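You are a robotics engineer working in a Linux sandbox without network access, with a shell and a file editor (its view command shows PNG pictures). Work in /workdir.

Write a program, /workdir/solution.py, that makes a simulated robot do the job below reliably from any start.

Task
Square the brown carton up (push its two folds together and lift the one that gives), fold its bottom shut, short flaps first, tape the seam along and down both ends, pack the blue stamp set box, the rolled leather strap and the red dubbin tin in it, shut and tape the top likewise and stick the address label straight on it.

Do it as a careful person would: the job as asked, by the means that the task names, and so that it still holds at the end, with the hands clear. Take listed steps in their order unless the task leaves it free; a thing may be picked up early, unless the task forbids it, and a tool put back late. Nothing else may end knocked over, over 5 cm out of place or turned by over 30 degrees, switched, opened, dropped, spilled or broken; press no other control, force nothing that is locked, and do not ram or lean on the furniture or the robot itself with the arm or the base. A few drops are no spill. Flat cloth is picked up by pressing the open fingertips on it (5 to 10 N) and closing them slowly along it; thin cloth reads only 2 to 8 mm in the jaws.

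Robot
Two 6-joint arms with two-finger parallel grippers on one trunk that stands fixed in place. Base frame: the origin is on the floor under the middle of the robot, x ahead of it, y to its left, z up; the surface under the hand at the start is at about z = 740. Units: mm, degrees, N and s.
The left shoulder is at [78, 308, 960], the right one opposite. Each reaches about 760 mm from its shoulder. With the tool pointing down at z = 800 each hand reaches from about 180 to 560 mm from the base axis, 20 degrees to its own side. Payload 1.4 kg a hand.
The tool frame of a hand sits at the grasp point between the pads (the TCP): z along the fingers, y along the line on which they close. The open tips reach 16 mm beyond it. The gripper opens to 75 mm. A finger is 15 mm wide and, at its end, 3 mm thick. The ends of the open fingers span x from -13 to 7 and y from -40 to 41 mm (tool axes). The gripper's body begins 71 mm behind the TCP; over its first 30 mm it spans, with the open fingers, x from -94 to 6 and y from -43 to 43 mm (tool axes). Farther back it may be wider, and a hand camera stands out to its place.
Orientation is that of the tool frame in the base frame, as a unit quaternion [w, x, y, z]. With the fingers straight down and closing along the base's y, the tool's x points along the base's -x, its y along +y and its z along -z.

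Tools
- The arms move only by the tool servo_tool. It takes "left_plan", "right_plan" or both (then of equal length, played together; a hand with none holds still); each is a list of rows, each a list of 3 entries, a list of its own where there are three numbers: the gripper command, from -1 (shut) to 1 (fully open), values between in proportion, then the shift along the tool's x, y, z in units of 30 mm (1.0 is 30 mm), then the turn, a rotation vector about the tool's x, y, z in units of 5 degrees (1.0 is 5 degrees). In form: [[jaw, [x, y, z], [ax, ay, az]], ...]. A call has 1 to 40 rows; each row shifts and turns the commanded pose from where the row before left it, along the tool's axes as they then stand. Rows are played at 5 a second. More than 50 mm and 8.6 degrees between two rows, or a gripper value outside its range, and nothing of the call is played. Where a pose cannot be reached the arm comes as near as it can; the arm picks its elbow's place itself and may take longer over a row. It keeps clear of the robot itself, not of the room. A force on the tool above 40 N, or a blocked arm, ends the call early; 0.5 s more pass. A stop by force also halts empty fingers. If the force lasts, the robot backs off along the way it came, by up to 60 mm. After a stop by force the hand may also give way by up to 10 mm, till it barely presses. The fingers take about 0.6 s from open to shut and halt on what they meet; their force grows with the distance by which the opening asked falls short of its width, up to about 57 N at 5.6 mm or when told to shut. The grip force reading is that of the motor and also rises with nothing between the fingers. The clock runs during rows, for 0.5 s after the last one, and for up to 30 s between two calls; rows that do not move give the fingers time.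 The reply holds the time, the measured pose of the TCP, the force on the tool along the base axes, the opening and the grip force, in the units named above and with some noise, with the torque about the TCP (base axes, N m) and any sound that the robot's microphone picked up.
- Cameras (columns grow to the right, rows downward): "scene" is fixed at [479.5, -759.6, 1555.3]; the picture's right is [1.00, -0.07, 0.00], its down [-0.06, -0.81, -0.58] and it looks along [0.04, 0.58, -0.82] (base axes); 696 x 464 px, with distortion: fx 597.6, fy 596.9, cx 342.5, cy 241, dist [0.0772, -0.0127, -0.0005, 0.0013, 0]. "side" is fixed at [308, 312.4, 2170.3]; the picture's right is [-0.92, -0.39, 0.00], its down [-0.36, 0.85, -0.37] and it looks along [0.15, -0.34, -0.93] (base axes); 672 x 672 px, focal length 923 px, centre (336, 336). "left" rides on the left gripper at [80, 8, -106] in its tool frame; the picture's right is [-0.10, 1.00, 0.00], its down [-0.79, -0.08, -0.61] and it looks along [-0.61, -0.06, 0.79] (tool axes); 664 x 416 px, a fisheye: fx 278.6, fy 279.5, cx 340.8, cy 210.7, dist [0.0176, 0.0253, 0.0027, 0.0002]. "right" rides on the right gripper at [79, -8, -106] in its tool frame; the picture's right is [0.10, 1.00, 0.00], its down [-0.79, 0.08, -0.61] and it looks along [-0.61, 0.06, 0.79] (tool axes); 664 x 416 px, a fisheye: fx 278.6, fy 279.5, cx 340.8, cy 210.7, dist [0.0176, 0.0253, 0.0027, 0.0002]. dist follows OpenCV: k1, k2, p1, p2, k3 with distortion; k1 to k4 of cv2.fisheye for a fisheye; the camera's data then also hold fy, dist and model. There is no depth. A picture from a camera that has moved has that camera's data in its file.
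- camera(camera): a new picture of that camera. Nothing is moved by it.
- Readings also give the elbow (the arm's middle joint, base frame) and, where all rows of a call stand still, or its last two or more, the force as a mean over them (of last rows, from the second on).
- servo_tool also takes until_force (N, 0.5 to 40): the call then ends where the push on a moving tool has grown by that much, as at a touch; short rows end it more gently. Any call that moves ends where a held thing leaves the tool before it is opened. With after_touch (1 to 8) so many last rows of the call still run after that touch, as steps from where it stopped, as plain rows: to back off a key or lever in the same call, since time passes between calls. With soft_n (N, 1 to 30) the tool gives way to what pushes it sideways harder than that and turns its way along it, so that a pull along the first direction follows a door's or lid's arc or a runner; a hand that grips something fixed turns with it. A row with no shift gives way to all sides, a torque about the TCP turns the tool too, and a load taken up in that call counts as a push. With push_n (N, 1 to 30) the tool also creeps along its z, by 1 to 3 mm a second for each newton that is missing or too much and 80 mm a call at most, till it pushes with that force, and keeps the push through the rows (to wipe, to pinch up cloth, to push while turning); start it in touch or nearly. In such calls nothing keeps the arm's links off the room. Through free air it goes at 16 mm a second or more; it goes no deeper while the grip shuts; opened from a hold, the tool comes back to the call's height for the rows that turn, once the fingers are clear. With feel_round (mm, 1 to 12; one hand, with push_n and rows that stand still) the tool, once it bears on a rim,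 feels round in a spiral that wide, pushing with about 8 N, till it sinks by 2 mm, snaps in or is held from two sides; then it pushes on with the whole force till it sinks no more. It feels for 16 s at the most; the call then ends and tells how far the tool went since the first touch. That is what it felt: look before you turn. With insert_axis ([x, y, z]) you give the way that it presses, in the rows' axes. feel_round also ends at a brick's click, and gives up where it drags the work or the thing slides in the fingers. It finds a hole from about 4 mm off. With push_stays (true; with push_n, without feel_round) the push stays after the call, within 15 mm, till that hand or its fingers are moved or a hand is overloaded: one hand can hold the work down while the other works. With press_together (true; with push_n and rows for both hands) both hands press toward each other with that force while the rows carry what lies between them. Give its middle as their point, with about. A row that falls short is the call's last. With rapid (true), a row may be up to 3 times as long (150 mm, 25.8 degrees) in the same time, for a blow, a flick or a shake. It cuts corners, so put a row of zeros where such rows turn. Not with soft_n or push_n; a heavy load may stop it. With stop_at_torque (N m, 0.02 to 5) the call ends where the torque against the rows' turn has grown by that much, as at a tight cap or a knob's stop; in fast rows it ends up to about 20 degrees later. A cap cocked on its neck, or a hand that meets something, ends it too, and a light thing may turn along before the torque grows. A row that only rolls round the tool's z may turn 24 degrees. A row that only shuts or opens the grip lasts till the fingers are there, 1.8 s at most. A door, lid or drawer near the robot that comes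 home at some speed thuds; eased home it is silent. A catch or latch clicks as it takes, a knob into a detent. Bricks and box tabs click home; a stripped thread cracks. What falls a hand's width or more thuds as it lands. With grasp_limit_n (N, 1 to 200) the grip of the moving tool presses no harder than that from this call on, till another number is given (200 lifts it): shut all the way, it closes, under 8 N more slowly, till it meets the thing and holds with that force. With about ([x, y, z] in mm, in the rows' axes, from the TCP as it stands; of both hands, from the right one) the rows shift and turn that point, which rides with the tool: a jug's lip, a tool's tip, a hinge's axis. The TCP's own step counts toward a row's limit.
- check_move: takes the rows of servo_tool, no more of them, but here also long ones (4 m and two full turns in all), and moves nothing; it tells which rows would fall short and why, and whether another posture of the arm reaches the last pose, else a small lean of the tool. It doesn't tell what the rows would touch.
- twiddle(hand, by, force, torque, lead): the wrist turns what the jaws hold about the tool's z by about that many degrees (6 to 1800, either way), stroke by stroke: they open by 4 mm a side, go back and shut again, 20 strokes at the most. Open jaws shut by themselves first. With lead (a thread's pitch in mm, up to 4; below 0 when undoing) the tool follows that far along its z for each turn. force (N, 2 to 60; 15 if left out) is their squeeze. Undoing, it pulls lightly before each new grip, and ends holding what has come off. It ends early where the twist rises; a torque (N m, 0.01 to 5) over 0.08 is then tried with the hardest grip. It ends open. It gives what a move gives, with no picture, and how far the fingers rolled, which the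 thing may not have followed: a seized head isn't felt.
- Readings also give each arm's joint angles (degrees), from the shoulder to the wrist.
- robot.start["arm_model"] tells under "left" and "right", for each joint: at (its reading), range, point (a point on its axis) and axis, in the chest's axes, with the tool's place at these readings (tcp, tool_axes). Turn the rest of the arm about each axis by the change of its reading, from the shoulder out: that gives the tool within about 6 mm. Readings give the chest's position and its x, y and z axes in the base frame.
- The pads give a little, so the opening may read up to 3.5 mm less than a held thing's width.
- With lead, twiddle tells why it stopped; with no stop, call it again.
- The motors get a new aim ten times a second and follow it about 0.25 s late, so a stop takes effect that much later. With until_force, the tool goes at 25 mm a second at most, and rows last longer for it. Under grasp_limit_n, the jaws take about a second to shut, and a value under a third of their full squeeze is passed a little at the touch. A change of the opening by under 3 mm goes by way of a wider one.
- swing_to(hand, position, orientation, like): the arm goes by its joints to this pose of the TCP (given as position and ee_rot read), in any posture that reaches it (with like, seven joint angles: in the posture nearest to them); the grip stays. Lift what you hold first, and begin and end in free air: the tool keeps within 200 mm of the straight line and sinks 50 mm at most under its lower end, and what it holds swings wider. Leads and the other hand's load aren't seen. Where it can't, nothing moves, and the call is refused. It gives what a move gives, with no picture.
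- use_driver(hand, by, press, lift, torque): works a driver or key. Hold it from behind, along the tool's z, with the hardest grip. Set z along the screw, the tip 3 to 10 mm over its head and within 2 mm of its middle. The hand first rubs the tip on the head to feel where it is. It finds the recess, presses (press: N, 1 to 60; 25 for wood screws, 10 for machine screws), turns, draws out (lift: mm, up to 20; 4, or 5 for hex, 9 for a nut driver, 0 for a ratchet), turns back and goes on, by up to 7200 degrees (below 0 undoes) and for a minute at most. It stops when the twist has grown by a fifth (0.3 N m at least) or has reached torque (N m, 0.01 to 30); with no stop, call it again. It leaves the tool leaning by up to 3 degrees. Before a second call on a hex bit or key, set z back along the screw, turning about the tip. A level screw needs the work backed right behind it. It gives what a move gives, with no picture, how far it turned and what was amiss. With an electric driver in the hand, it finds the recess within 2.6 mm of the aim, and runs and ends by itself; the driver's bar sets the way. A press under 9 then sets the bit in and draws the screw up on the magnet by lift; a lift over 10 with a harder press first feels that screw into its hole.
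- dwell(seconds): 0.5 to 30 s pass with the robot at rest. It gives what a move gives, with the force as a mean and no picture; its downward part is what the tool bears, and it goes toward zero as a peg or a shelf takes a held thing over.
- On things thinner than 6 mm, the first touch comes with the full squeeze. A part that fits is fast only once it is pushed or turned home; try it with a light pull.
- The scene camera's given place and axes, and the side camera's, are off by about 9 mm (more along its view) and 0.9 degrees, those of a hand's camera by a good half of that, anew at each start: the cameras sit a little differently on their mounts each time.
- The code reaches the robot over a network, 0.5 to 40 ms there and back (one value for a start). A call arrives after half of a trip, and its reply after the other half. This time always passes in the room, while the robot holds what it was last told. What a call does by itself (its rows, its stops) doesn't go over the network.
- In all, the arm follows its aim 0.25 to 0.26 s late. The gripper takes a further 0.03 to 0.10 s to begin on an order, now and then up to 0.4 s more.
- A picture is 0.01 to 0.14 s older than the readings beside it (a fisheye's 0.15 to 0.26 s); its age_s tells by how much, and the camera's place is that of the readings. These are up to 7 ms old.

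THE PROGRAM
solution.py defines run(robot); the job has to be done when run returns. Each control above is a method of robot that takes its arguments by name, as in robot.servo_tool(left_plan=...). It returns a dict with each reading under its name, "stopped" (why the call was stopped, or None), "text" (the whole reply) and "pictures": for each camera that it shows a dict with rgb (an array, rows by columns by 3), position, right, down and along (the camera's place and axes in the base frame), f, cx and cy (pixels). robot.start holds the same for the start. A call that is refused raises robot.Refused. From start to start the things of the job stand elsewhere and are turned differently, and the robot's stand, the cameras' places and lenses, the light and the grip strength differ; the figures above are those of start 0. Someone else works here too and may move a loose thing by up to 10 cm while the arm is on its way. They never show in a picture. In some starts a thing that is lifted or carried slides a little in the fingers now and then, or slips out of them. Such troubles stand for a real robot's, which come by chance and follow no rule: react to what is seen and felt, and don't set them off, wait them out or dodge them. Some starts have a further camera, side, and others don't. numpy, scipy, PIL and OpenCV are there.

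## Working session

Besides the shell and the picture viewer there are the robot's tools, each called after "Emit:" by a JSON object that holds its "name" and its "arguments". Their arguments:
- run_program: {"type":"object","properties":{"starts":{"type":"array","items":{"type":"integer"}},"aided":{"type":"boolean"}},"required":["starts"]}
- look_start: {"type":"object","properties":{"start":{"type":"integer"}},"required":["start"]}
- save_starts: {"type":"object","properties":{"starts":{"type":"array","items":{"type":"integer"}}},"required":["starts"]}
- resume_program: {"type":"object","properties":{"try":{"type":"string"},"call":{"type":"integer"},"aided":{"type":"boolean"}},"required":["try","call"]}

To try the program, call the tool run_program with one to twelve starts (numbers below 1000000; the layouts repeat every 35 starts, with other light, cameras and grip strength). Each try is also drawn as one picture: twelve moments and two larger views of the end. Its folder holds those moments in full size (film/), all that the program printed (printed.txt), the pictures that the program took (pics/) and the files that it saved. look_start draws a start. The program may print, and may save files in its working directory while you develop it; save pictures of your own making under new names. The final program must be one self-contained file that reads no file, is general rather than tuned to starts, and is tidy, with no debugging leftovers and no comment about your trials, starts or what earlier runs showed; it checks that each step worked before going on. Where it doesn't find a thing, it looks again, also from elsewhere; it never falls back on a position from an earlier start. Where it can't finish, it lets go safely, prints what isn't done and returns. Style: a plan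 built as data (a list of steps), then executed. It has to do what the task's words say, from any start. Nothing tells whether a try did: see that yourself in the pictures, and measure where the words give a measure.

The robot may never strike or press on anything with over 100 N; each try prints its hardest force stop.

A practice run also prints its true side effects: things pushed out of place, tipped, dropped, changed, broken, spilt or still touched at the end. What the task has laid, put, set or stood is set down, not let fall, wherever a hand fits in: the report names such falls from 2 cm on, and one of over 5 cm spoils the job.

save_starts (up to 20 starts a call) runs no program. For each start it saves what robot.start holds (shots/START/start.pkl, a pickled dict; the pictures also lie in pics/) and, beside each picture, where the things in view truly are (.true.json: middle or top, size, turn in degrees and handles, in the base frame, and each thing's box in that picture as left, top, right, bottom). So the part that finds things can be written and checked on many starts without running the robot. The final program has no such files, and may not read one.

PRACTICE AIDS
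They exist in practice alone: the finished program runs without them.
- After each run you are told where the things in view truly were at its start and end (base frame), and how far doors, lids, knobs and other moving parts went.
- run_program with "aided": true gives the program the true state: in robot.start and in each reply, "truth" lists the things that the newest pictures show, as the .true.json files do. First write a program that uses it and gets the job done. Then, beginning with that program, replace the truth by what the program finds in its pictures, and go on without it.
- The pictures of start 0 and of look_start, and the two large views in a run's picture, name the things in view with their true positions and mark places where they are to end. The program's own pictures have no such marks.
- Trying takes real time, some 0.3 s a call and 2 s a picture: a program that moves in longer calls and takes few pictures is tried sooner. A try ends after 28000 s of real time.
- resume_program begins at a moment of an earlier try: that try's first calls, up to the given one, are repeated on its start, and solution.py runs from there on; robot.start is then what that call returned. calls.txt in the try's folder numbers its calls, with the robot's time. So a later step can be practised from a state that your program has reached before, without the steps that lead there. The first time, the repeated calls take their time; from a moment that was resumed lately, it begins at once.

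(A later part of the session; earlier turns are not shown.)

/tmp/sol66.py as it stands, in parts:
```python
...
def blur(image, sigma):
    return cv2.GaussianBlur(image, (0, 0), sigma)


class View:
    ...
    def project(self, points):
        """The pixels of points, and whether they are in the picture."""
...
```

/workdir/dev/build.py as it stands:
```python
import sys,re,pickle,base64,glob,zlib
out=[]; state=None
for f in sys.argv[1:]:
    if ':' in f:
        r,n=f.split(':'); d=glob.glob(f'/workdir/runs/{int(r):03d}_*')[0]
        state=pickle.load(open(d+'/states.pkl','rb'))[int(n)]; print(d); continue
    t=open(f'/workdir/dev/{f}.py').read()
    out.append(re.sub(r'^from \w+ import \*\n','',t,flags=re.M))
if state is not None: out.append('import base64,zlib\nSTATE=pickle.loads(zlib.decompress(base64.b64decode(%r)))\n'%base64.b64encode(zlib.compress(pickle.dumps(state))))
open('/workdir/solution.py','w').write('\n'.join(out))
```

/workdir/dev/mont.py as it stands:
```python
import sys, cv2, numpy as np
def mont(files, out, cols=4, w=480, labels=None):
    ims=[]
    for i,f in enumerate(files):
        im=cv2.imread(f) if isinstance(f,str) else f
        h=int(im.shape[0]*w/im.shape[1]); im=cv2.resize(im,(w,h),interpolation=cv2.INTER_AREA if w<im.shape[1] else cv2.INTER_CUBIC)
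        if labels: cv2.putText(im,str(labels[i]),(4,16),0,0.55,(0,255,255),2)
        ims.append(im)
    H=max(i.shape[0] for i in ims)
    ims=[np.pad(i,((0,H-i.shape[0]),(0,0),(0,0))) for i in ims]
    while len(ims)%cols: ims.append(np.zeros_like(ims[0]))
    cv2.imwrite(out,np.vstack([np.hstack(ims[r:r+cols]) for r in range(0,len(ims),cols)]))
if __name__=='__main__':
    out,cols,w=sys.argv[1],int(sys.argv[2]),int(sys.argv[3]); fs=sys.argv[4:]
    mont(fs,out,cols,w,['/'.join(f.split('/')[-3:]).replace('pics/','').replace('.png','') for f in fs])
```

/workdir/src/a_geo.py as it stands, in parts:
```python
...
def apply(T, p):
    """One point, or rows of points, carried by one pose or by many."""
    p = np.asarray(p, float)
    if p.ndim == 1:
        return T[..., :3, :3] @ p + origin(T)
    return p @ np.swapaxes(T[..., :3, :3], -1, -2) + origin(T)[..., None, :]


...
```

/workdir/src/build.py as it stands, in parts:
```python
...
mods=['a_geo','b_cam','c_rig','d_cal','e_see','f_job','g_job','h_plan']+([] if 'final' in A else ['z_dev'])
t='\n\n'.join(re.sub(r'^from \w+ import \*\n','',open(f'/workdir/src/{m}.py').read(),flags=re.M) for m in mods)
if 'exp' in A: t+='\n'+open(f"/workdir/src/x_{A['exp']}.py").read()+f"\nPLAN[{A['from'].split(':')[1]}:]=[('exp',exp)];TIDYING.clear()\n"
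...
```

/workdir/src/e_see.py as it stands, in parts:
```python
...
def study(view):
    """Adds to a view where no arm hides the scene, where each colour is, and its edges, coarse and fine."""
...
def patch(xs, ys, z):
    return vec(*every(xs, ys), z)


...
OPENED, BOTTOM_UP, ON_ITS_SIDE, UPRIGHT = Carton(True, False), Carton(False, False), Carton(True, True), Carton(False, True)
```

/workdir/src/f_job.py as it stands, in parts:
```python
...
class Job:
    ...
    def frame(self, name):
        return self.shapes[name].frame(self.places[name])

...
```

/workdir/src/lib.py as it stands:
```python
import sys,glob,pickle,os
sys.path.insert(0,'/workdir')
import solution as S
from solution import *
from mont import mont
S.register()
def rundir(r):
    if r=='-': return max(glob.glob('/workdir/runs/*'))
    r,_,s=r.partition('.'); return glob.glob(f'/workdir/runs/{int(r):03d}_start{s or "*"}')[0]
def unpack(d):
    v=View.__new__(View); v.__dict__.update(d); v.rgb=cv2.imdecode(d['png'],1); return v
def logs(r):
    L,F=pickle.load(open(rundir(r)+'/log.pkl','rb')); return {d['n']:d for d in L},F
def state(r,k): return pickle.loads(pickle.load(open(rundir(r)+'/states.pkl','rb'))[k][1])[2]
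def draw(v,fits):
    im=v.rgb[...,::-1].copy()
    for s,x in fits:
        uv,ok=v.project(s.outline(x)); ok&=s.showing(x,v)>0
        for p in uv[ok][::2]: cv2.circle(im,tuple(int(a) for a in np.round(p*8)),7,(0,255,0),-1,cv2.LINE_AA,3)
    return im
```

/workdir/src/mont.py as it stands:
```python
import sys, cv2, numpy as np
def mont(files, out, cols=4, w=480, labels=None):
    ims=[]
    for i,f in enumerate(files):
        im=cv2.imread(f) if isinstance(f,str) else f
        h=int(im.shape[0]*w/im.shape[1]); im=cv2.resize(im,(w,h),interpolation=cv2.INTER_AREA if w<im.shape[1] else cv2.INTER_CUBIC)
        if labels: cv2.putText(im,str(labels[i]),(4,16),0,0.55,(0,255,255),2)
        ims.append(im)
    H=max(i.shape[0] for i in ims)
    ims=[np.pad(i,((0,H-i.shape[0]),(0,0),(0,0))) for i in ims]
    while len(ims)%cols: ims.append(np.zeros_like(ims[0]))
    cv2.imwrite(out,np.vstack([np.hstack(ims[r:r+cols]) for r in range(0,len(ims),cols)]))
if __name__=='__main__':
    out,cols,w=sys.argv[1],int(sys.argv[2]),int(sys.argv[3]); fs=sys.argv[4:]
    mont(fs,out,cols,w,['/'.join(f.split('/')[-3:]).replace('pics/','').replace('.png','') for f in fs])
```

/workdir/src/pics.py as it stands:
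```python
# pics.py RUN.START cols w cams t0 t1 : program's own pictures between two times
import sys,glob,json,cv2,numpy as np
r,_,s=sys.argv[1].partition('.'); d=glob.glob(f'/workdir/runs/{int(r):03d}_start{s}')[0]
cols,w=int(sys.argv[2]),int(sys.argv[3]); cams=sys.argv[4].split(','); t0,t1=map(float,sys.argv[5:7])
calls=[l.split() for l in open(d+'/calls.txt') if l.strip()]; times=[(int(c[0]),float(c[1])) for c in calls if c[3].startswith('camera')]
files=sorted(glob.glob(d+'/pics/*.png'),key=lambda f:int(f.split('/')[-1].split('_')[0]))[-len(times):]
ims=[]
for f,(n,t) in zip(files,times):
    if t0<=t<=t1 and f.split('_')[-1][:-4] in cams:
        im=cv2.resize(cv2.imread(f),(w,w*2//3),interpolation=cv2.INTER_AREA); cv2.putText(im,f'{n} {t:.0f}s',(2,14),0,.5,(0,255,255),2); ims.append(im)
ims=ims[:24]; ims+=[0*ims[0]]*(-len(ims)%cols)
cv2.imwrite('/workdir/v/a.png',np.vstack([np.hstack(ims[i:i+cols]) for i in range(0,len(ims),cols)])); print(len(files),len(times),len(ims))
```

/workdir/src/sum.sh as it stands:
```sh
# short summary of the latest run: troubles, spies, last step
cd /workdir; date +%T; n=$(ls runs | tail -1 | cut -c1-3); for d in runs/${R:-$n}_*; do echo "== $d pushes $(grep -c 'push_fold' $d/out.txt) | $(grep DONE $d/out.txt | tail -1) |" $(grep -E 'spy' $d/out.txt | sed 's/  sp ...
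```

View /workdir/v/a.png

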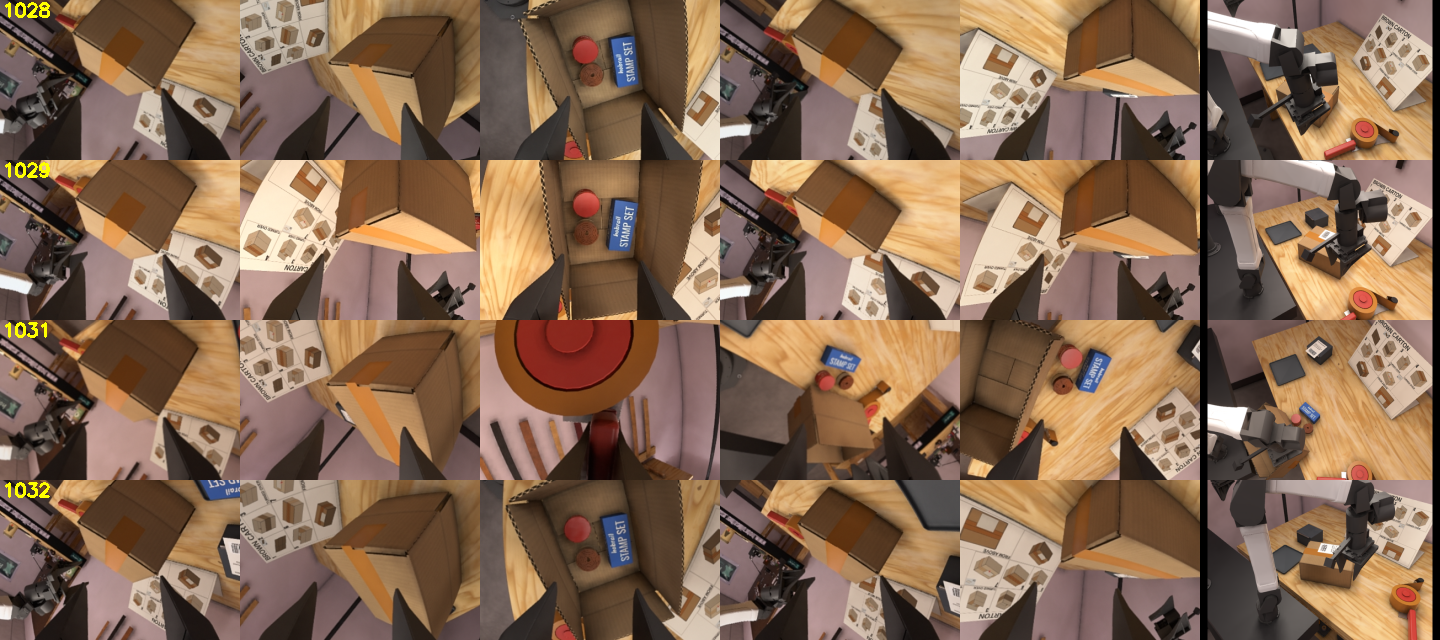

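Emit:
{"name": "run_program", "arguments": {"starts": [1066,1033,1035,1037]}}

```text
start 1066: the program ran to its end; ended at 982 s after 713 calls; force stops 0; side effects: none; picture: runs/109_start1066/film.png
truly, at the start (base frame, mm): brown carton middle [518.0, -211.0, 742.0], turned -86.0 degrees; blue stamp set box middle [528.0, 68.0, 762.0], turned -91.0 degrees; brown carton inside top [474.0, -215.0, 828.0], turned -86.0 degrees; rolled leather strap middle [440.0, 112.0, 760.0], turned -91.0 degrees; red dubbin tin middle [439.0, 26.0, 764.0], turned -91.0 degrees; address label middle [686.0, 65.0, 815.0], turned -69.0 degrees; brown carton left bottom flap middle [426.0, -183.0, 749.0], turned to 0.0 degrees (shut 90.0, open 0.0); brown carton front bottom flap middle [425.0, -218.0, 742.0], turned to 0.0 degrees (shut 90.0, open 0.0); brown carton left wall middle [516.0, -176.0, 749.0], turned to 2.0 degrees (shut 90.0, open 0.0); brown carton back bottom flap middle [438.0, -388.0, 752.0], turned to 0.0 degrees (shut 90.0, open 0.0); brown carton back wall middle [531.0, -381.0, 752.0], turned to 178.0 degrees (shut 90.0, open 0.0); brown carton left top flap middle [605.0, -170.0, 749.0], turned to 0.0 degrees (shut 90.0, open 0.0); brown carton front top flap middle [612.0, -204.0, 742.0], turned to 0.0 degrees (shut 90.0, open 0.0); prize tray middle [482.0, 69.0, 746.0], turned -91.0 degrees; brown carton back top flap middle [625.0, -374.0, 752.0], turned to 0.0 degrees (shut 90.0, open 0.0)
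truly, at the end (base frame, mm): brown carton middle [519.0, -179.0, 792.0], turned -64.0 degrees; address label middle [477.0, -195.0, 845.0], turned -154.0 degrees; brown carton back top flap middle [402.0, -237.0, 843.0], turned to 89.9 degrees (shut 90.0, open 0.0); brown carton back wall middle [364.0, -256.0, 792.0], turned to 90.6 degrees (shut 90.0, open 0.0); brown carton right top flap middle [475.0, -288.0, 839.0], turned to 90.0 degrees (shut 90.0, open 0.0); brown carton right wall middle [494.0, -327.0, 792.0], turned to 89.4 degrees (shut 90.0, open 0.0); brown carton front top flap middle [480.0, -198.0, 843.0], turned to 90.3 degrees (shut 90.0, open 0.0); brown carton left top flap middle [407.0, -146.0, 839.0], turned to 90.0 degrees (shut 90.0, open 0.0); red tape gun middle [542.0, -623.0, 769.0], turned -28.0 degrees; brown carton front bottom flap middle [480.0, -198.0, 742.0], turned to 90.0 degrees (shut 90.0, open 0.0); brown carton left wall middle [388.0, -108.0, 792.0], turned to 89.4 degrees (shut 90.0, open 0.0); prize tray middle [482.0, 69.0, 746.0], turned -91.0 degrees
truly, parts that move: brown carton left bottom flap turns from 90 (shut) to 0 (open) degrees: 0 at the start, 0 to 91.7 on the way, 89.7 at the end; brown carton front bottom flap turns from 90 (shut) to 0 (open) degrees: 0 at the start, 0 to 90.3 on the way, 90 at the end; brown carton left wall turns from 90 (shut) to 0 (open) degrees: 2 at the start, 2 to 135 on the way, 89.4 at the end; brown carton back bottom flap turns from 90 (shut) to 0 (open) degrees: 0 at the start, 0 to 90.3 on the way, 90 at the end; brown carton back wall turns from 90 (shut) to 0 (open) degrees: 178 at the start, 45 to 178 on the way, 90.6 at the end; brown carton left top flap turns from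 90 (shut) to 0 (open) degrees: 0 at the start, 0 to 92.8 on the way, 90 at the end; brown carton front top flap turns from 90 (shut) to 0 (open) degrees: 0 at the start, -0.7 to 90.3 on the way, 90.3 at the end; brown carton back top flap turns from 90 (shut) to 0 (open) degrees: 0 at the start, -2.2 to 90.3 on the way, 89.9 at the end
Could not tape the bottom: the move was stopped: stopped in row 8 (right hand): the held thing left the tool; the commanded pose is now the measured one.
The carton is packed, taped and labelled.

start 1033: the program ran to its end; ended at 930 s after 666 calls; force stops 0; side effects: none; picture: runs/109_start1033/film.png
truly, at the start (base frame, mm): brown carton middle [378.0, -141.0, 742.0], turned -90.0 degrees; blue stamp set box middle [373.0, 119.0, 762.0], turned -90.0 degrees; brown carton inside top [333.0, -141.0, 828.0], turned -90.0 degrees; rolled leather strap middle [285.0, 162.0, 760.0], turned -90.0 degrees; red dubbin tin middle [286.0, 76.0, 764.0], turned -90.0 degrees; address label middle [509.0, 85.0, 815.0], turned -90.0 degrees; prize tray middle [327.0, 119.0, 746.0], turned -90.0 degrees; brown carton left bottom flap middle [288.0, -106.0, 749.0], turned to 0.0 degrees (shut 90.0, open 0.0); brown carton front bottom flap middle [284.0, -141.0, 742.0], turned to 0.0 degrees (shut 90.0, open 0.0); brown carton left wall middle [378.0, -106.0, 749.0], turned to 2.0 degrees (shut 90.0, open 0.0); label feeder middle [535.0, 85.0, 777.0], turned -90.0 degrees; brown carton back bottom flap middle [284.0, -311.0, 752.0], turned to 0.0 degrees (shut 90.0, open 0.0); brown carton left top flap middle [468.0, -106.0, 749.0], turned to 0.0 degrees (shut 90.0, open 0.0); brown carton back wall middle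 [378.0, -311.0, 752.0], turned to 178.0 degrees (shut 90.0, open 0.0); brown carton front top flap middle [472.0, -141.0, 742.0], turned to 0.0 degrees (shut 90.0, open 0.0); brown carton right bottom flap middle [288.0, -346.0, 745.0], turned to -0.0 degrees (shut 90.0, open 0.0)
truly, at the end (base frame, mm): brown carton middle [507.0, -173.0, 792.0], turned -63.0 degrees; address label middle [464.0, -192.0, 845.0], turned -153.0 degrees; red tape gun middle [404.0, -538.0, 769.0], turned -23.0 degrees; brown carton back top flap middle [391.0, -233.0, 843.0], turned to 89.9 degrees (shut 90.0, open 0.0); brown carton back wall middle [352.0, -252.0, 792.0], turned to 90.6 degrees (shut 90.0, open 0.0); brown carton right top flap middle [465.0, -283.0, 839.0], turned to 90.0 degrees (shut 90.0, open 0.0); brown carton right wall middle [484.0, -321.0, 792.0], turned to 89.4 degrees (shut 90.0, open 0.0); brown carton front top flap middle [468.0, -192.0, 843.0], turned to 90.3 degrees (shut 90.0, open 0.0); brown carton left top flap middle [394.0, -142.0, 839.0], turned to 90.0 degrees (shut 90.0, open 0.0); prize tray middle [327.0, 119.0, 746.0], turned -90.0 degrees; brown carton left wall middle [375.0, -103.0, 792.0], turned to 89.4 degrees (shut 90.0, open 0.0)
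truly, parts that move: brown carton left bottom flap turns from 90 (shut) to 0 (open) degrees: 0 at the start, 0 to 92.4 on the way, 89.7 at the end; brown carton front bottom flap turns from 90 (shut) to 0 (open) degrees: 0 at the start, -1.3 to 90.3 on the way, 90 at the end; brown carton left wall turns from 90 (shut) to 0 (open) degrees: 2 at the start, 2 to 135 on the way, 89.4 at the end; brown carton back bottom flap turns from 90 (shut) to 0 (open) degrees: 0 at the start, -1.5 to 90.3 on the way, 90 at the end; brown carton left top flap turns from 90 (shut) to 0 (open) degrees: 0 at the start, 0 to 91.5 on the way, 90 at the end; brown carton back wall turns from 90 (shut) to 0 (open) degrees: 178 at the start, 45 to 178 on the way, 90.6 at the end; brown carton front top flap turns from 90 (shut) to 0 (open) degrees: 0 at the start, -1.7 to 90.3 on the way, 90.3 at the end; brown carton right bottom flap turns from 90 (shut) to 0 (open) degrees: -0 at the start, -0 to 103.8 on the way, 89.7 at the end
Could not pack the leather strap: the leather strap is not in the carton.
The carton is packed, taped and labelled.

start 1035: the program ran to its end; ended at 904 s after 659 calls; force stops 0; side effects: none; picture: runs/109_start1035/film.png
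truly, at the start (base frame, mm): brown carton middle [478.0, -173.0, 742.0], turned -80.0 degrees; blue stamp set box middle [479.0, 75.0, 762.0], turned -90.0 degrees; brown carton inside top [434.0, -180.0, 828.0], turned -80.0 degrees; rolled leather strap middle [391.0, 118.0, 760.0], turned -90.0 degrees; red dubbin tin middle [391.0, 32.0, 764.0], turned -90.0 degrees; address label middle [625.0, 37.0, 815.0], turned -89.0 degrees; brown carton left bottom flap middle [384.0, -153.0, 749.0], turned to 0.0 degrees (shut 90.0, open 0.0); brown carton front bottom flap middle [386.0, -189.0, 742.0], turned to 0.0 degrees (shut 90.0, open 0.0); brown carton left wall middle [472.0, -138.0, 749.0], turned to 2.0 degrees (shut 90.0, open 0.0); brown carton back bottom flap middle [415.0, -356.0, 752.0], turned to 0.0 degrees (shut 90.0, open 0.0); brown carton right bottom flap middle [425.0, -390.0, 745.0], turned to -0.0 degrees (shut 90.0, open 0.0); brown carton left top flap middle [561.0, -122.0, 749.0], turned to 0.0 degrees (shut 90.0, open 0.0); prize tray middle [433.0, 75.0, 746.0], turned -90.0 degrees; brown carton back wall middle [508.0, -340.0, 752.0], turned to 178.0 degrees (shut 90.0, open 0.0); brown carton front top flap middle [571.0, -156.0, 742.0], turned to 0.0 degrees (shut 90.0, open 0.0); brown carton right wall middle [514.0, -375.0, 745.0], turned to 2.0 degrees (shut 90.0, open 0.0)
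truly, at the end (base frame, mm): brown carton middle [508.0, -181.0, 792.0], turned -63.0 degrees; address label middle [467.0, -203.0, 845.0], turned -153.0 degrees; brown carton back top flap middle [392.0, -241.0, 843.0], turned to 90.0 degrees (shut 90.0, open 0.0); brown carton back wall middle [354.0, -261.0, 792.0], turned to 90.6 degrees (shut 90.0, open 0.0); brown carton right top flap middle [466.0, -291.0, 839.0], turned to 90.0 degrees (shut 90.0, open 0.0); brown carton right wall middle [486.0, -329.0, 792.0], turned to 89.4 degrees (shut 90.0, open 0.0); brown carton front top flap middle [469.0, -200.0, 843.0], turned to 90.3 degrees (shut 90.0, open 0.0); brown carton left top flap middle [396.0, -150.0, 839.0], turned to 90.0 degrees (shut 90.0, open 0.0); red tape gun middle [528.0, -628.0, 769.0], turned -12.0 degrees; brown carton left wall middle [376.0, -112.0, 792.0], turned to 89.4 degrees (shut 90.0, open 0.0); prize tray middle [433.0, 75.0, 746.0], turned -90.0 degrees
truly, parts that move: brown carton left bottom flap turns from 90 (shut) to 0 (open) degrees: 0 at the start, 0 to 93 on the way, 89.7 at the end; brown carton front bottom flap turns from 90 (shut) to 0 (open) degrees: 0 at the start, 0 to 90.3 on the way, 90 at the end; brown carton left wall turns from 90 (shut) to 0 (open) degrees: 2 at the start, 2 to 135 on the way, 89.4 at the end; brown carton back bottom flap turns from 90 (shut) to 0 (open) degrees: 0 at the start, 0 to 90.3 on the way, 90 at the end; brown carton right bottom flap turns from 90 (shut) to 0 (open) degrees: -0 at the start, -0 to 101.1 on the way, 89.7 at the end; brown carton left top flap turns from 90 (shut) to 0 (open) degrees: 0 at the start, 0 to 93.7 on the way, 90 at the end; brown carton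 back wall turns from 90 (shut) to 0 (open) degrees: 178 at the start, 45 to 178 on the way, 90.6 at the end; brown carton front top flap turns from 90 (shut) to 0 (open) degrees: 0 at the start, -1.2 to 90.3 on the way, 90.3 at the end
The carton is packed, taped and labelled.

start 1037: the program ran to its end; ended at 1021 s after 749 calls; force stops 0; side effects: none; picture: runs/109_start1037/film.png
truly, at the start (base frame, mm): brown carton middle [421.0, -222.0, 742.0], turned -102.0 degrees; blue stamp set box middle [420.0, 69.0, 762.0], turned -92.0 degrees; brown carton inside top [377.0, -213.0, 828.0], turned -102.0 degrees; rolled leather strap middle [334.0, 116.0, 760.0], turned -92.0 degrees; red dubbin tin middle [330.0, 30.0, 764.0], turned -92.0 degrees; address label middle [580.0, 70.0, 815.0], turned -105.0 degrees; brown carton left bottom flap middle [339.0, -170.0, 749.0], turned to 0.0 degrees (shut 90.0, open 0.0); brown carton front bottom flap middle [329.0, -203.0, 742.0], turned to 0.0 degrees (shut 90.0, open 0.0); brown carton left wall middle [428.0, -188.0, 749.0], turned to 2.0 degrees (shut 90.0, open 0.0); brown carton back bottom flap middle [295.0, -370.0, 752.0], turned to 0.0 degrees (shut 90.0, open 0.0); brown carton back wall middle [387.0, -389.0, 752.0], turned to 178.0 degrees (shut 90.0, open 0.0); brown carton left top flap middle [516.0, -206.0, 749.0], turned to 0.0 degrees (shut 90.0, open 0.0); brown carton front top flap middle [512.0, -241.0, 742.0], turned to 0.0 degrees (shut 90.0, open 0.0); brown carton right bottom flap middle [291.0, -405.0, 745.0], turned to -0.0 degrees (shut 90.0, open 0.0); brown carton right wall middle [380.0, -423.0, 745.0], turned to 2.0 degrees (shut 90.0, open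 0.0); brown carton back top flap middle [479.0, -407.0, 752.0], turned to 0.0 degrees (shut 90.0, open 0.0)
truly, at the end (base frame, mm): brown carton middle [530.0, -167.0, 792.0], turned -64.0 degrees; address label middle [493.0, -189.0, 845.0], turned -154.0 degrees; brown carton back top flap middle [414.0, -226.0, 843.0], turned to 89.9 degrees (shut 90.0, open 0.0); brown carton back wall middle [375.0, -245.0, 792.0], turned to 90.6 degrees (shut 90.0, open 0.0); brown carton right top flap middle [487.0, -277.0, 839.0], turned to 90.0 degrees (shut 90.0, open 0.0); brown carton right wall middle [506.0, -316.0, 792.0], turned to 89.4 degrees (shut 90.0, open 0.0); red tape gun middle [480.0, -612.0, 769.0], turned 6.0 degrees; brown carton front top flap middle [492.0, -186.0, 843.0], turned to 90.3 degrees (shut 90.0, open 0.0); brown carton left top flap middle [418.0, -135.0, 839.0], turned to 90.0 degrees (shut 90.0, open 0.0); brown carton left wall middle [399.0, -97.0, 792.0], turned to 89.4 degrees (shut 90.0, open 0.0); prize tray middle [374.0, 71.0, 746.0], turned -92.0 degrees
truly, parts that move: brown carton left bottom flap turns from 90 (shut) to 0 (open) degrees: 0 at the start, 0 to 95.2 on the way, 89.7 at the end; brown carton front bottom flap turns from 90 (shut) to 0 (open) degrees: 0 at the start, 0 to 90.3 on the way, 90 at the end; brown carton left wall turns from 90 (shut) to 0 (open) degrees: 2 at the start, 2 to 135 on the way, 89.4 at the end; brown carton back bottom flap turns from 90 (shut) to 0 (open) degrees: 0 at the start, 0 to 90.3 on the way, 90 at the end; brown carton back wall turns from 90 (shut) to 0 (open) degrees: 178 at the start, 45 to 178 on the way, 90.6 at the end; brown carton left top flap turns from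 90 (shut) to 0 (open) degrees: 0 at the start, 0 to 93.3 on the way, 90 at the end; brown carton front top flap turns from 90 (shut) to 0 (open) degrees: 0 at the start, -1.5 to 90.3 on the way, 90.3 at the end; brown carton right bottom flap turns from 90 (shut) to 0 (open) degrees: -0 at the start, -0 to 102.8 on the way, 89.7 at the end
Could not tape the bottom: the move was stopped: stopped in row 34 (right hand): the held thing left the tool; the commanded pose is now the measured one.
The carton is packed, taped and labelled.
```

```bash
cd /workdir; python3 src/proof.py 109 220
```

```text
(no output)
```

View /workdir/v/a.png

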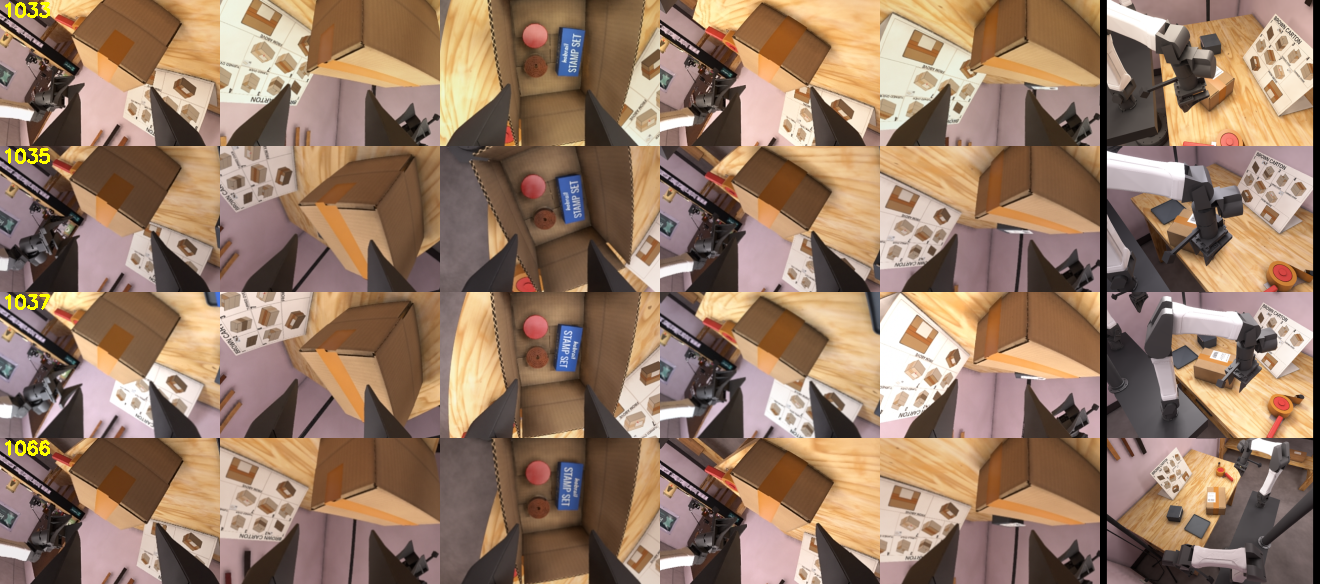

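```bash
cd /workdir; sed -n '/^def study/,/^def strokes/p' src/e_see.py | head -48; cat > /tmp/t.py <<'EOF'
import sys,glob,cv2,numpy as np
d=glob.glob('/workdir/runs/109_start1033')[0]
calls=[l.split() for l in open(d+'/calls.txt') if l.strip()]; ns=[int(c[0]) for c in calls if c[3].startswith('camera')]
files=sorted(glob.glob(d+'/pics/*.png'),key=lambda f:int(f.split('/')[-1].split('_')[0]))[-len(ns):]; G=[]
for k,(n,f) in enumerate(zip(ns,files)):
    if k==0 or n>ns[k-1]+1: G.append({})
    G[-1][f.split('_')[-1][:-4]]=f
L=[g['right'] for g in G if list(g)==['right']][2:4]; print([f[-14:] for f in L])
cv2.imwrite('/workdir/v/a.png',np.hstack([cv2.imread(f)[:300,60:620] for f in L]))
EOF
python3 /tmp/t.py
```

```text
def study(view):
    """Adds to a view where no arm hides the scene, where each colour is, and its edges, coarse and fine."""
    logs = np.log(blur(view.rgb.astype(np.float32), 0.7) + 6)
    warm, yellow = blur(logs[..., 0] - logs[..., 1], 0.8), blur(logs[..., 1] - logs[..., 2], 0.8)
    light = logs[..., 1] - np.percentile(logs[..., 1], 85)
    grey = np.abs(warm) + np.abs(yellow) < 0.22
    near = np.zeros(warm.shape, np.uint8)
    for ball in view.arms:
        way = ball[:3] - origin(view.T)
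        if norm(way) > ball[3] + 35 and unit(way) @ view.T[:3, 2] > 0.3:
            radius = np.arcsin((ball[3] + 14) / norm(way)) * view.focal[0] * 1.1
            cv2.circle(near, [int(u) for u in view.project(ball[:3])[0]], int(radius), 1, -1)
    hidden = (near > 0) & ((np.abs(yellow) < 0.2) & (np.abs(warm) < 0.35) | (light < -1.7)) | (view.rgb.max(-1) < 14)
    view.open = 1 - cv2.dilate(hidden.astype(np.float32), np.ones((5, 5)))
    colours = {'red': (warm > 0.4) & (warm - 2.2 * yellow > 0.2), 'blue': warm + yellow < -0.45,
               'leather': (warm > 0.42) & (warm - yellow > 0.12) & (warm - 2.2 * yellow < 0.05),
               'white': grey & (light > -0.15), 'dark': grey & (light < -0.35),
               'tan': (warm > 0.05) & (yellow > 0.2) & (warm - yellow < 0.12)}
    texture = blur(np.abs(blur(warm + yellow, 1.5) - blur(warm + yellow, 4)), 4)
    colours['card'] = colours['tan'] & (texture < 0.0085)
    view.colours = {name: (where.astype(np.float32) - 0.4) * view.open for name, where in colours.items()}
    view.tint, view.edges = np.exp(2.2 * logs[..., 0]) - np.exp(2.2 * logs[..., 2]), []  # gloss leaves this tint as it is
    for sigma in (3.0, 0.9):
        smooth = blur(logs * view.open[..., None], sigma) / (blur(view.open, sigma)[..., None] + 1e-4)
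        slope = np.stack(np.gradient(smooth, axis=(1, 0)), -1) * view.open[..., None, None]
        usual = np.moveaxis(slope[view.colours['tan'] > 0][::5], -1, 1).reshape(-1, 3)
        whiten = np.eye(3)
        for _ in range(4 if len(usual) > 100 else 0):
            size = norm(usual @ whiten.T)
            whiten = np.linalg.inv(np.linalg.cholesky(np.cov(usual[size <= np.percentile(size, 85)].T) + 1e-9 * np.eye(3)))
        slope = (whiten.astype(np.float32) @ slope).reshape(warm.shape + (6,))
        slope /= (blur(norm(slope), 3 * sigma) + 3)[..., None]
        view.edges.append([np.ascontiguousarray(slope[..., k::2]) for k in (0, 1)])
    return view


def strokes(*corners, length=45):
['/433_right.png', '/443_right.png']
```

View /workdir/v/a.png

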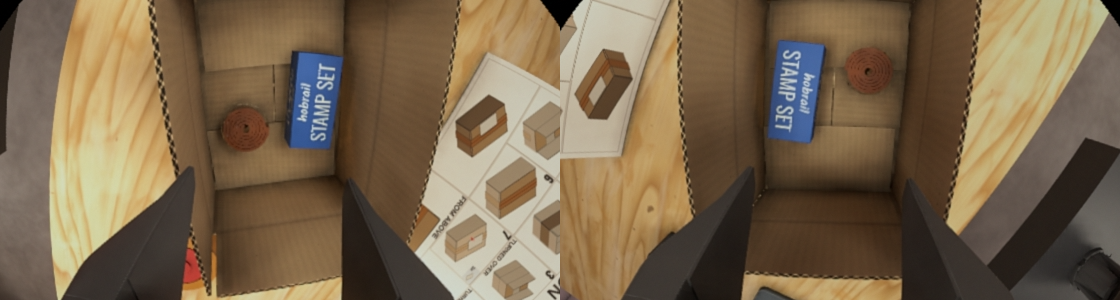

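```bash
cd /workdir; python3 src/build.py retry=1; cat > /tmp/t.py <<'EOF'
import sys; sys.path.insert(0,'/workdir/src')
from lib import *
def wy(im,c,r):
    l=np.log(im[c[1]-r:c[1]+r,c[0]-r:c[0]+r].reshape(-1,3)+6.); return np.median(l[:,0]-l[:,1]),np.median(l[:,1]-l[:,2])
for f,c,g in (('433',(305,129),(310,50)),('443',(369,71),(360,150))):
    im=cv2.imread(f'/workdir/runs/109_start1033/pics/{f}_right.png')[...,::-1]; print(f,'floor',I(100*np.array(wy(im,g,20))),'strap',I(100*np.array(wy(im,c,13))))
for d in sorted(glob.glob('/workdir/runs/0[78]*')+glob.glob('/workdir/runs/10[0-3]*')):
    ns=[int(l.split()[2]) for l in open(d+'/out.txt') if 'spy packed' in l]
    if len(ns)<3 or not os.path.exists(d+'/log.pkl'): continue
    try: L,F=logs(d.split('/')[-1].replace('_start','.'))
    except Exception: continue
    v=study(unpack(L[ns[-1]])); s,x=[f for f in F if hasattr(f[0],'lying') and f[2][0]<ns[-1]][-1][:2]
    P=apply(UPRIGHT.frame(x),patch(np.arange(-80,81,5),np.arange(-115,116,5),-15)); uv=v.project(P)[0].round().astype(int).clip(0,(663,415))
    l=np.log(blur(v.rgb.astype(np.float32),1)+6)[uv[:,1],uv[:,0]]; W=np.c_[l[:,0]-l[:,1],l[:,1]-l[:,2]]*100
    m=lambda c: v.colours[c][uv[:,1],uv[:,0]]>0
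    print(d.split('start')[-1],I(np.median(W,0)),'s',I(np.median(W[m('leather')],0)),'t',I(np.median(W[m('red')],0)),end=' | ')
EOF
python3 /tmp/t.py
```

```text
433 floor 21,36 strap 54,44
443 floor 22,37 strap 51,38
23 28,31 s 58,40 t 45,6 | 7 21,23 s 53,34 t 54,-2 | 19 27,34 s 57,41 t 70,9 | 2 24,26 s 58,41 t 46,1 | 9 29,31 s 60,44 t 49,6 | 6 29,36 s 57,41 t 53,11 | 28 28,31 s 55,35 t 78,8 | 3 25,35 s 51,35 t 55,10 | 8 28,29 s 59,39 t 57,4 | 10 26,29 s 54,34 t 47,2 | 11 21,26 s 52,33 t 58,1 | 21 30,33 s 59,41 t 102,13 | 12 22,29 s 50,34 t 53,5 | 15 19,23 s 50,32 t 51,-2 | 28 28,32 s 58,39 t 86,9 | 4 25,34 s 57,42 t 88,14 | 0 20,27 s 49,31 t 92,8 | 1 23,27 s 53,34 t 52,5 | 
```

```bash
cd /workdir && grep -n "def is_packed" -A45 src/g_job.py && grep -n "def study" -A60 src/e_see.py
```

```text
314:def is_packed(job, name):
315-    """Looks down into the carton for the thing's colour."""
316-    box = job.frame('carton')
317-    job.watch(job.right, apply(box, (0, 0, -15)), 320, 4)
318-    view = study(job.rig.look(job.right, fixed=False)[0])
319-    points = apply(box, patch(np.arange(-80, 81, 5), np.arange(-115, 116, 5), -15))
320-    shows = np.multiply(*view.sample(view.colours[SHAPES[name].marks[0][0]], points[None]))[0] > 0
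321-    return (shows & ~job.behind_carton(points, origin(view.T))).sum() > 20
322-
323-
324-def pack(job, name):
325-    if name in job.rig.room or not is_packed(job, name):
326-        if not stands_at(job, PACKING, 55):
327-            put_carton(job, UPRIGHT, PACKING, 55)
328-        job.find_again(name)
329-        if ease_of_fetching(job, name, footing(job, job.places[name][None]))[0] < 4:
330-            hand_over(job, name)
331-        stow(job, name)
332-        del job.rig.room[name]
333-        require(is_packed(job, name), f'the {name} is not in the carton')
334-
335-
336-def stow(job, name):
337-    rig, right = job.rig, job.right
338-    pitches, across, alongs = BERTHS[name]
339-    job.rest(job.left)
340-    pick(job, right, name, pitches)
341-    rise, share = np.array([(200, 0.92), (145, 0.85), (95, 0.7), (45, 0.5), (0, 0)]).T
342-    twists = (-6, 0) if name == 'stamp set box' else (0, 7, 14)
343-    twist, along, drift, tilt = (a[:, None] for a in every(twists, alongs, (-5, 0, 5, 10), (12, 19, 26, 5)))
344-    upright = pose(R=job.grasp[right][:3, :3])
345-    upright = turn(Z, -heading(upright[:3, 1])) @ upright
346-    tilt = 0.28 * across * (1 - share) + tilt * share ** 2
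347-    ways = shift(across + (drift - across) * share, along, rise) @ turn(Y, -tilt) @ turn(Z, twist) @ upright
348-
349-    def come():
350-        floor = spot(*job.places['carton'][:2], CARTON_FLOOR + job.grasp[right][2, 3] + 1, job.places['carton'][2])
351-        context = dict(opening=60, graze=6, ignore=['table', 'carton'], also=rig.room['carton'][:8])
352-        path = floor @ ways[rig.choose(right, floor @ ways, np.abs(along[:, 0] - alongs[0]) * 1.5, **context)]
353-        rig.travel(right, path[0], step=30)
354-        return path, 9 * floor[:3, :3] @ unit(vec(across, 2 * alongs[0], 0))
355-    set_down(job, right, *job.approach('carton', [right], come))
356-
357-
358-# --------------------------------------------------------------------------------------------------- the label
359-
8:def study(view):
9-    """Adds to a view where no arm hides the scene, where each colour is, and its edges, coarse and fine."""
10-    logs = np.log(blur(view.rgb.astype(np.float32), 0.7) + 6)
11-    warm, yellow = blur(logs[..., 0] - logs[..., 1], 0.8), blur(logs[..., 1] - logs[..., 2], 0.8)
12-    light = logs[..., 1] - np.percentile(logs[..., 1], 85)
13-    grey = np.abs(warm) + np.abs(yellow) < 0.22
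14-    near = np.zeros(warm.shape, np.uint8)
15-    for ball in view.arms:
16-        way = ball[:3] - origin(view.T)
17-        if norm(way) > ball[3] + 35 and unit(way) @ view.T[:3, 2] > 0.3:
18-            radius = np.arcsin((ball[3] + 14) / norm(way)) * view.focal[0] * 1.1
19-            cv2.circle(near, [int(u) for u in view.project(ball[:3])[0]], int(radius), 1, -1)
20-    hidden = (near > 0) & ((np.abs(yellow) < 0.2) & (np.abs(warm) < 0.35) | (light < -1.7)) | (view.rgb.max(-1) < 14)
21-    view.open = 1 - cv2.dilate(hidden.astype(np.float32), np.ones((5, 5)))
22-    colours = {'red': (warm > 0.4) & (warm - 2.2 * yellow > 0.2), 'blue': warm + yellow < -0.45,
23-               'leather': (warm > 0.42) & (warm - yellow > 0.12) & (warm - 2.2 * yellow < 0.05),
24-               'white': grey & (light > -0.15), 'dark': grey & (light < -0.35),
25-               'tan': (warm > 0.05) & (yellow > 0.2) & (warm - yellow < 0.12)}
26-    texture = blur(np.abs(blur(warm + yellow, 1.5) - blur(warm + yellow, 4)), 4)
27-    colours['card'] = colours['tan'] & (texture < 0.0085)
28-    view.colours = {name: (where.astype(np.float32) - 0.4) * view.open for name, where in colours.items()}
29-    view.tint, view.edges = np.exp(2.2 * logs[..., 0]) - np.exp(2.2 * logs[..., 2]), []  # gloss leaves this tint as it is
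30-    for sigma in (3.0, 0.9):
31-        smooth = blur(logs * view.open[..., None], sigma) / (blur(view.open, sigma)[..., None] + 1e-4)
32-        slope = np.stack(np.gradient(smooth, axis=(1, 0)), -1) * view.open[..., None, None]
33-        usual = np.moveaxis(slope[view.colours['tan'] > 0][::5], -1, 1).reshape(-1, 3)
34-        whiten = np.eye(3)
35-        for _ in range(4 if len(usual) > 100 else 0):
36-            size = norm(usual @ whiten.T)
37-            whiten = np.linalg.inv(np.linalg.cholesky(np.cov(usual[size <= np.percentile(size, 85)].T) + 1e-9 * np.eye(3)))
38-        slope = (whiten.astype(np.float32) @ slope).reshape(warm.shape + (6,))
39-        slope /= (blur(norm(slope), 3 * sigma) + 3)[..., None]
40-        view.edges.append([np.ascontiguousarray(slope[..., k::2]) for k in (0, 1)])
41-    return view
42-
43-
44-def strokes(*corners, length=45):
45-    """A line through the corners, cut into strokes of a few points each."""
46-    found = []
47-    for a, b in zip(np.array(corners[:-1], float), np.array(corners[1:], float)):
48-        stops = np.linspace(a, b, max(round(norm(b - a) / length), 1) + 1)
49-        found += [p + ALONG * (q - p) for p, q in zip(stops, stops[1:])]
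50-    return np.array(found)
51-
52-
53-def rim(half_x, half_y, z, x=0, y=0):
54-    return strokes(*vec(x + half_x * np.array([1, 1, -1, -1, 1]), y + half_y * np.array([1, -1, -1, 1, 1]), z))
55-
56-
57-def circle(radius, z, x=0, y=0, count=8):
58-    angles = np.arange(count) * 360 / count
59-    return vec(x + radius * cos(angles), y + radius * sin(angles), z)
60-
61-
62-def ring(*where):
63-    return circle(*where, count=48).reshape(8, 6, 3)
64-
65-
66-def patch(xs, ys, z):
67-    return vec(*every(xs, ys), z)
68-
```

```bash
cd /workdir && ls src && ls runs | tail -30 && wc -l src/[a-h]_*.py && grep -n "packed" src/z_dev.py
```

```text
_e.py
a_geo.py
b_cam.py
build.py
c_rig.py
d_cal.py
dry.py
dry_extra.py
dryall.sh
e_see.py
ed.py
f_job.py
g_job.py
h_plan.py
layouts.pkl
lib.py
mont.py
o1.py
o2.py
o3.py
o4.py
o5.py
o6.py
opt.py
out.sh
pics.py
proof.py
show.py
sum.sh
t1.py
t2.py
t3.py
t4.py
t5.py
t6.py
t7.py
t_cal.py
t_col.py
t_col2.py
t_fall.py
t_gun.py
t_hand.py
t_lay.py
t_moved.py
t_orth.py
t_see.py
tp.py
tr.py
x_fall.py
x_gun.py
x_gun2.py
x_hand.py
x_lab.py
x_lab2.py
x_look.py
x_self.py
x_slip.py
x_sq.py
x_sync.py
x_tape.py
x_top.py
z_dev.py
094_start12
095_start12
096_start12
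097_start12
098_start12
099_start12
100_start12
100_start15
100_start28
100_start4
101_start0
101_start1
101_start13
101_start14
101_start16
101_start17
102_start1
103_start1
104_start1
105_start1028
105_start1029
105_start1031
105_start1032
106_start1031
107_start1031
108_start1031
109_start1033
109_start1035
109_start1037
109_start1066
   226 src/a_geo.py
    47 src/b_cam.py
   319 src/c_rig.py
   115 src/d_cal.py
   276 src/e_see.py
   544 src/f_job.py
   444 src/g_job.py
    78 src/h_plan.py
  2049 total
```

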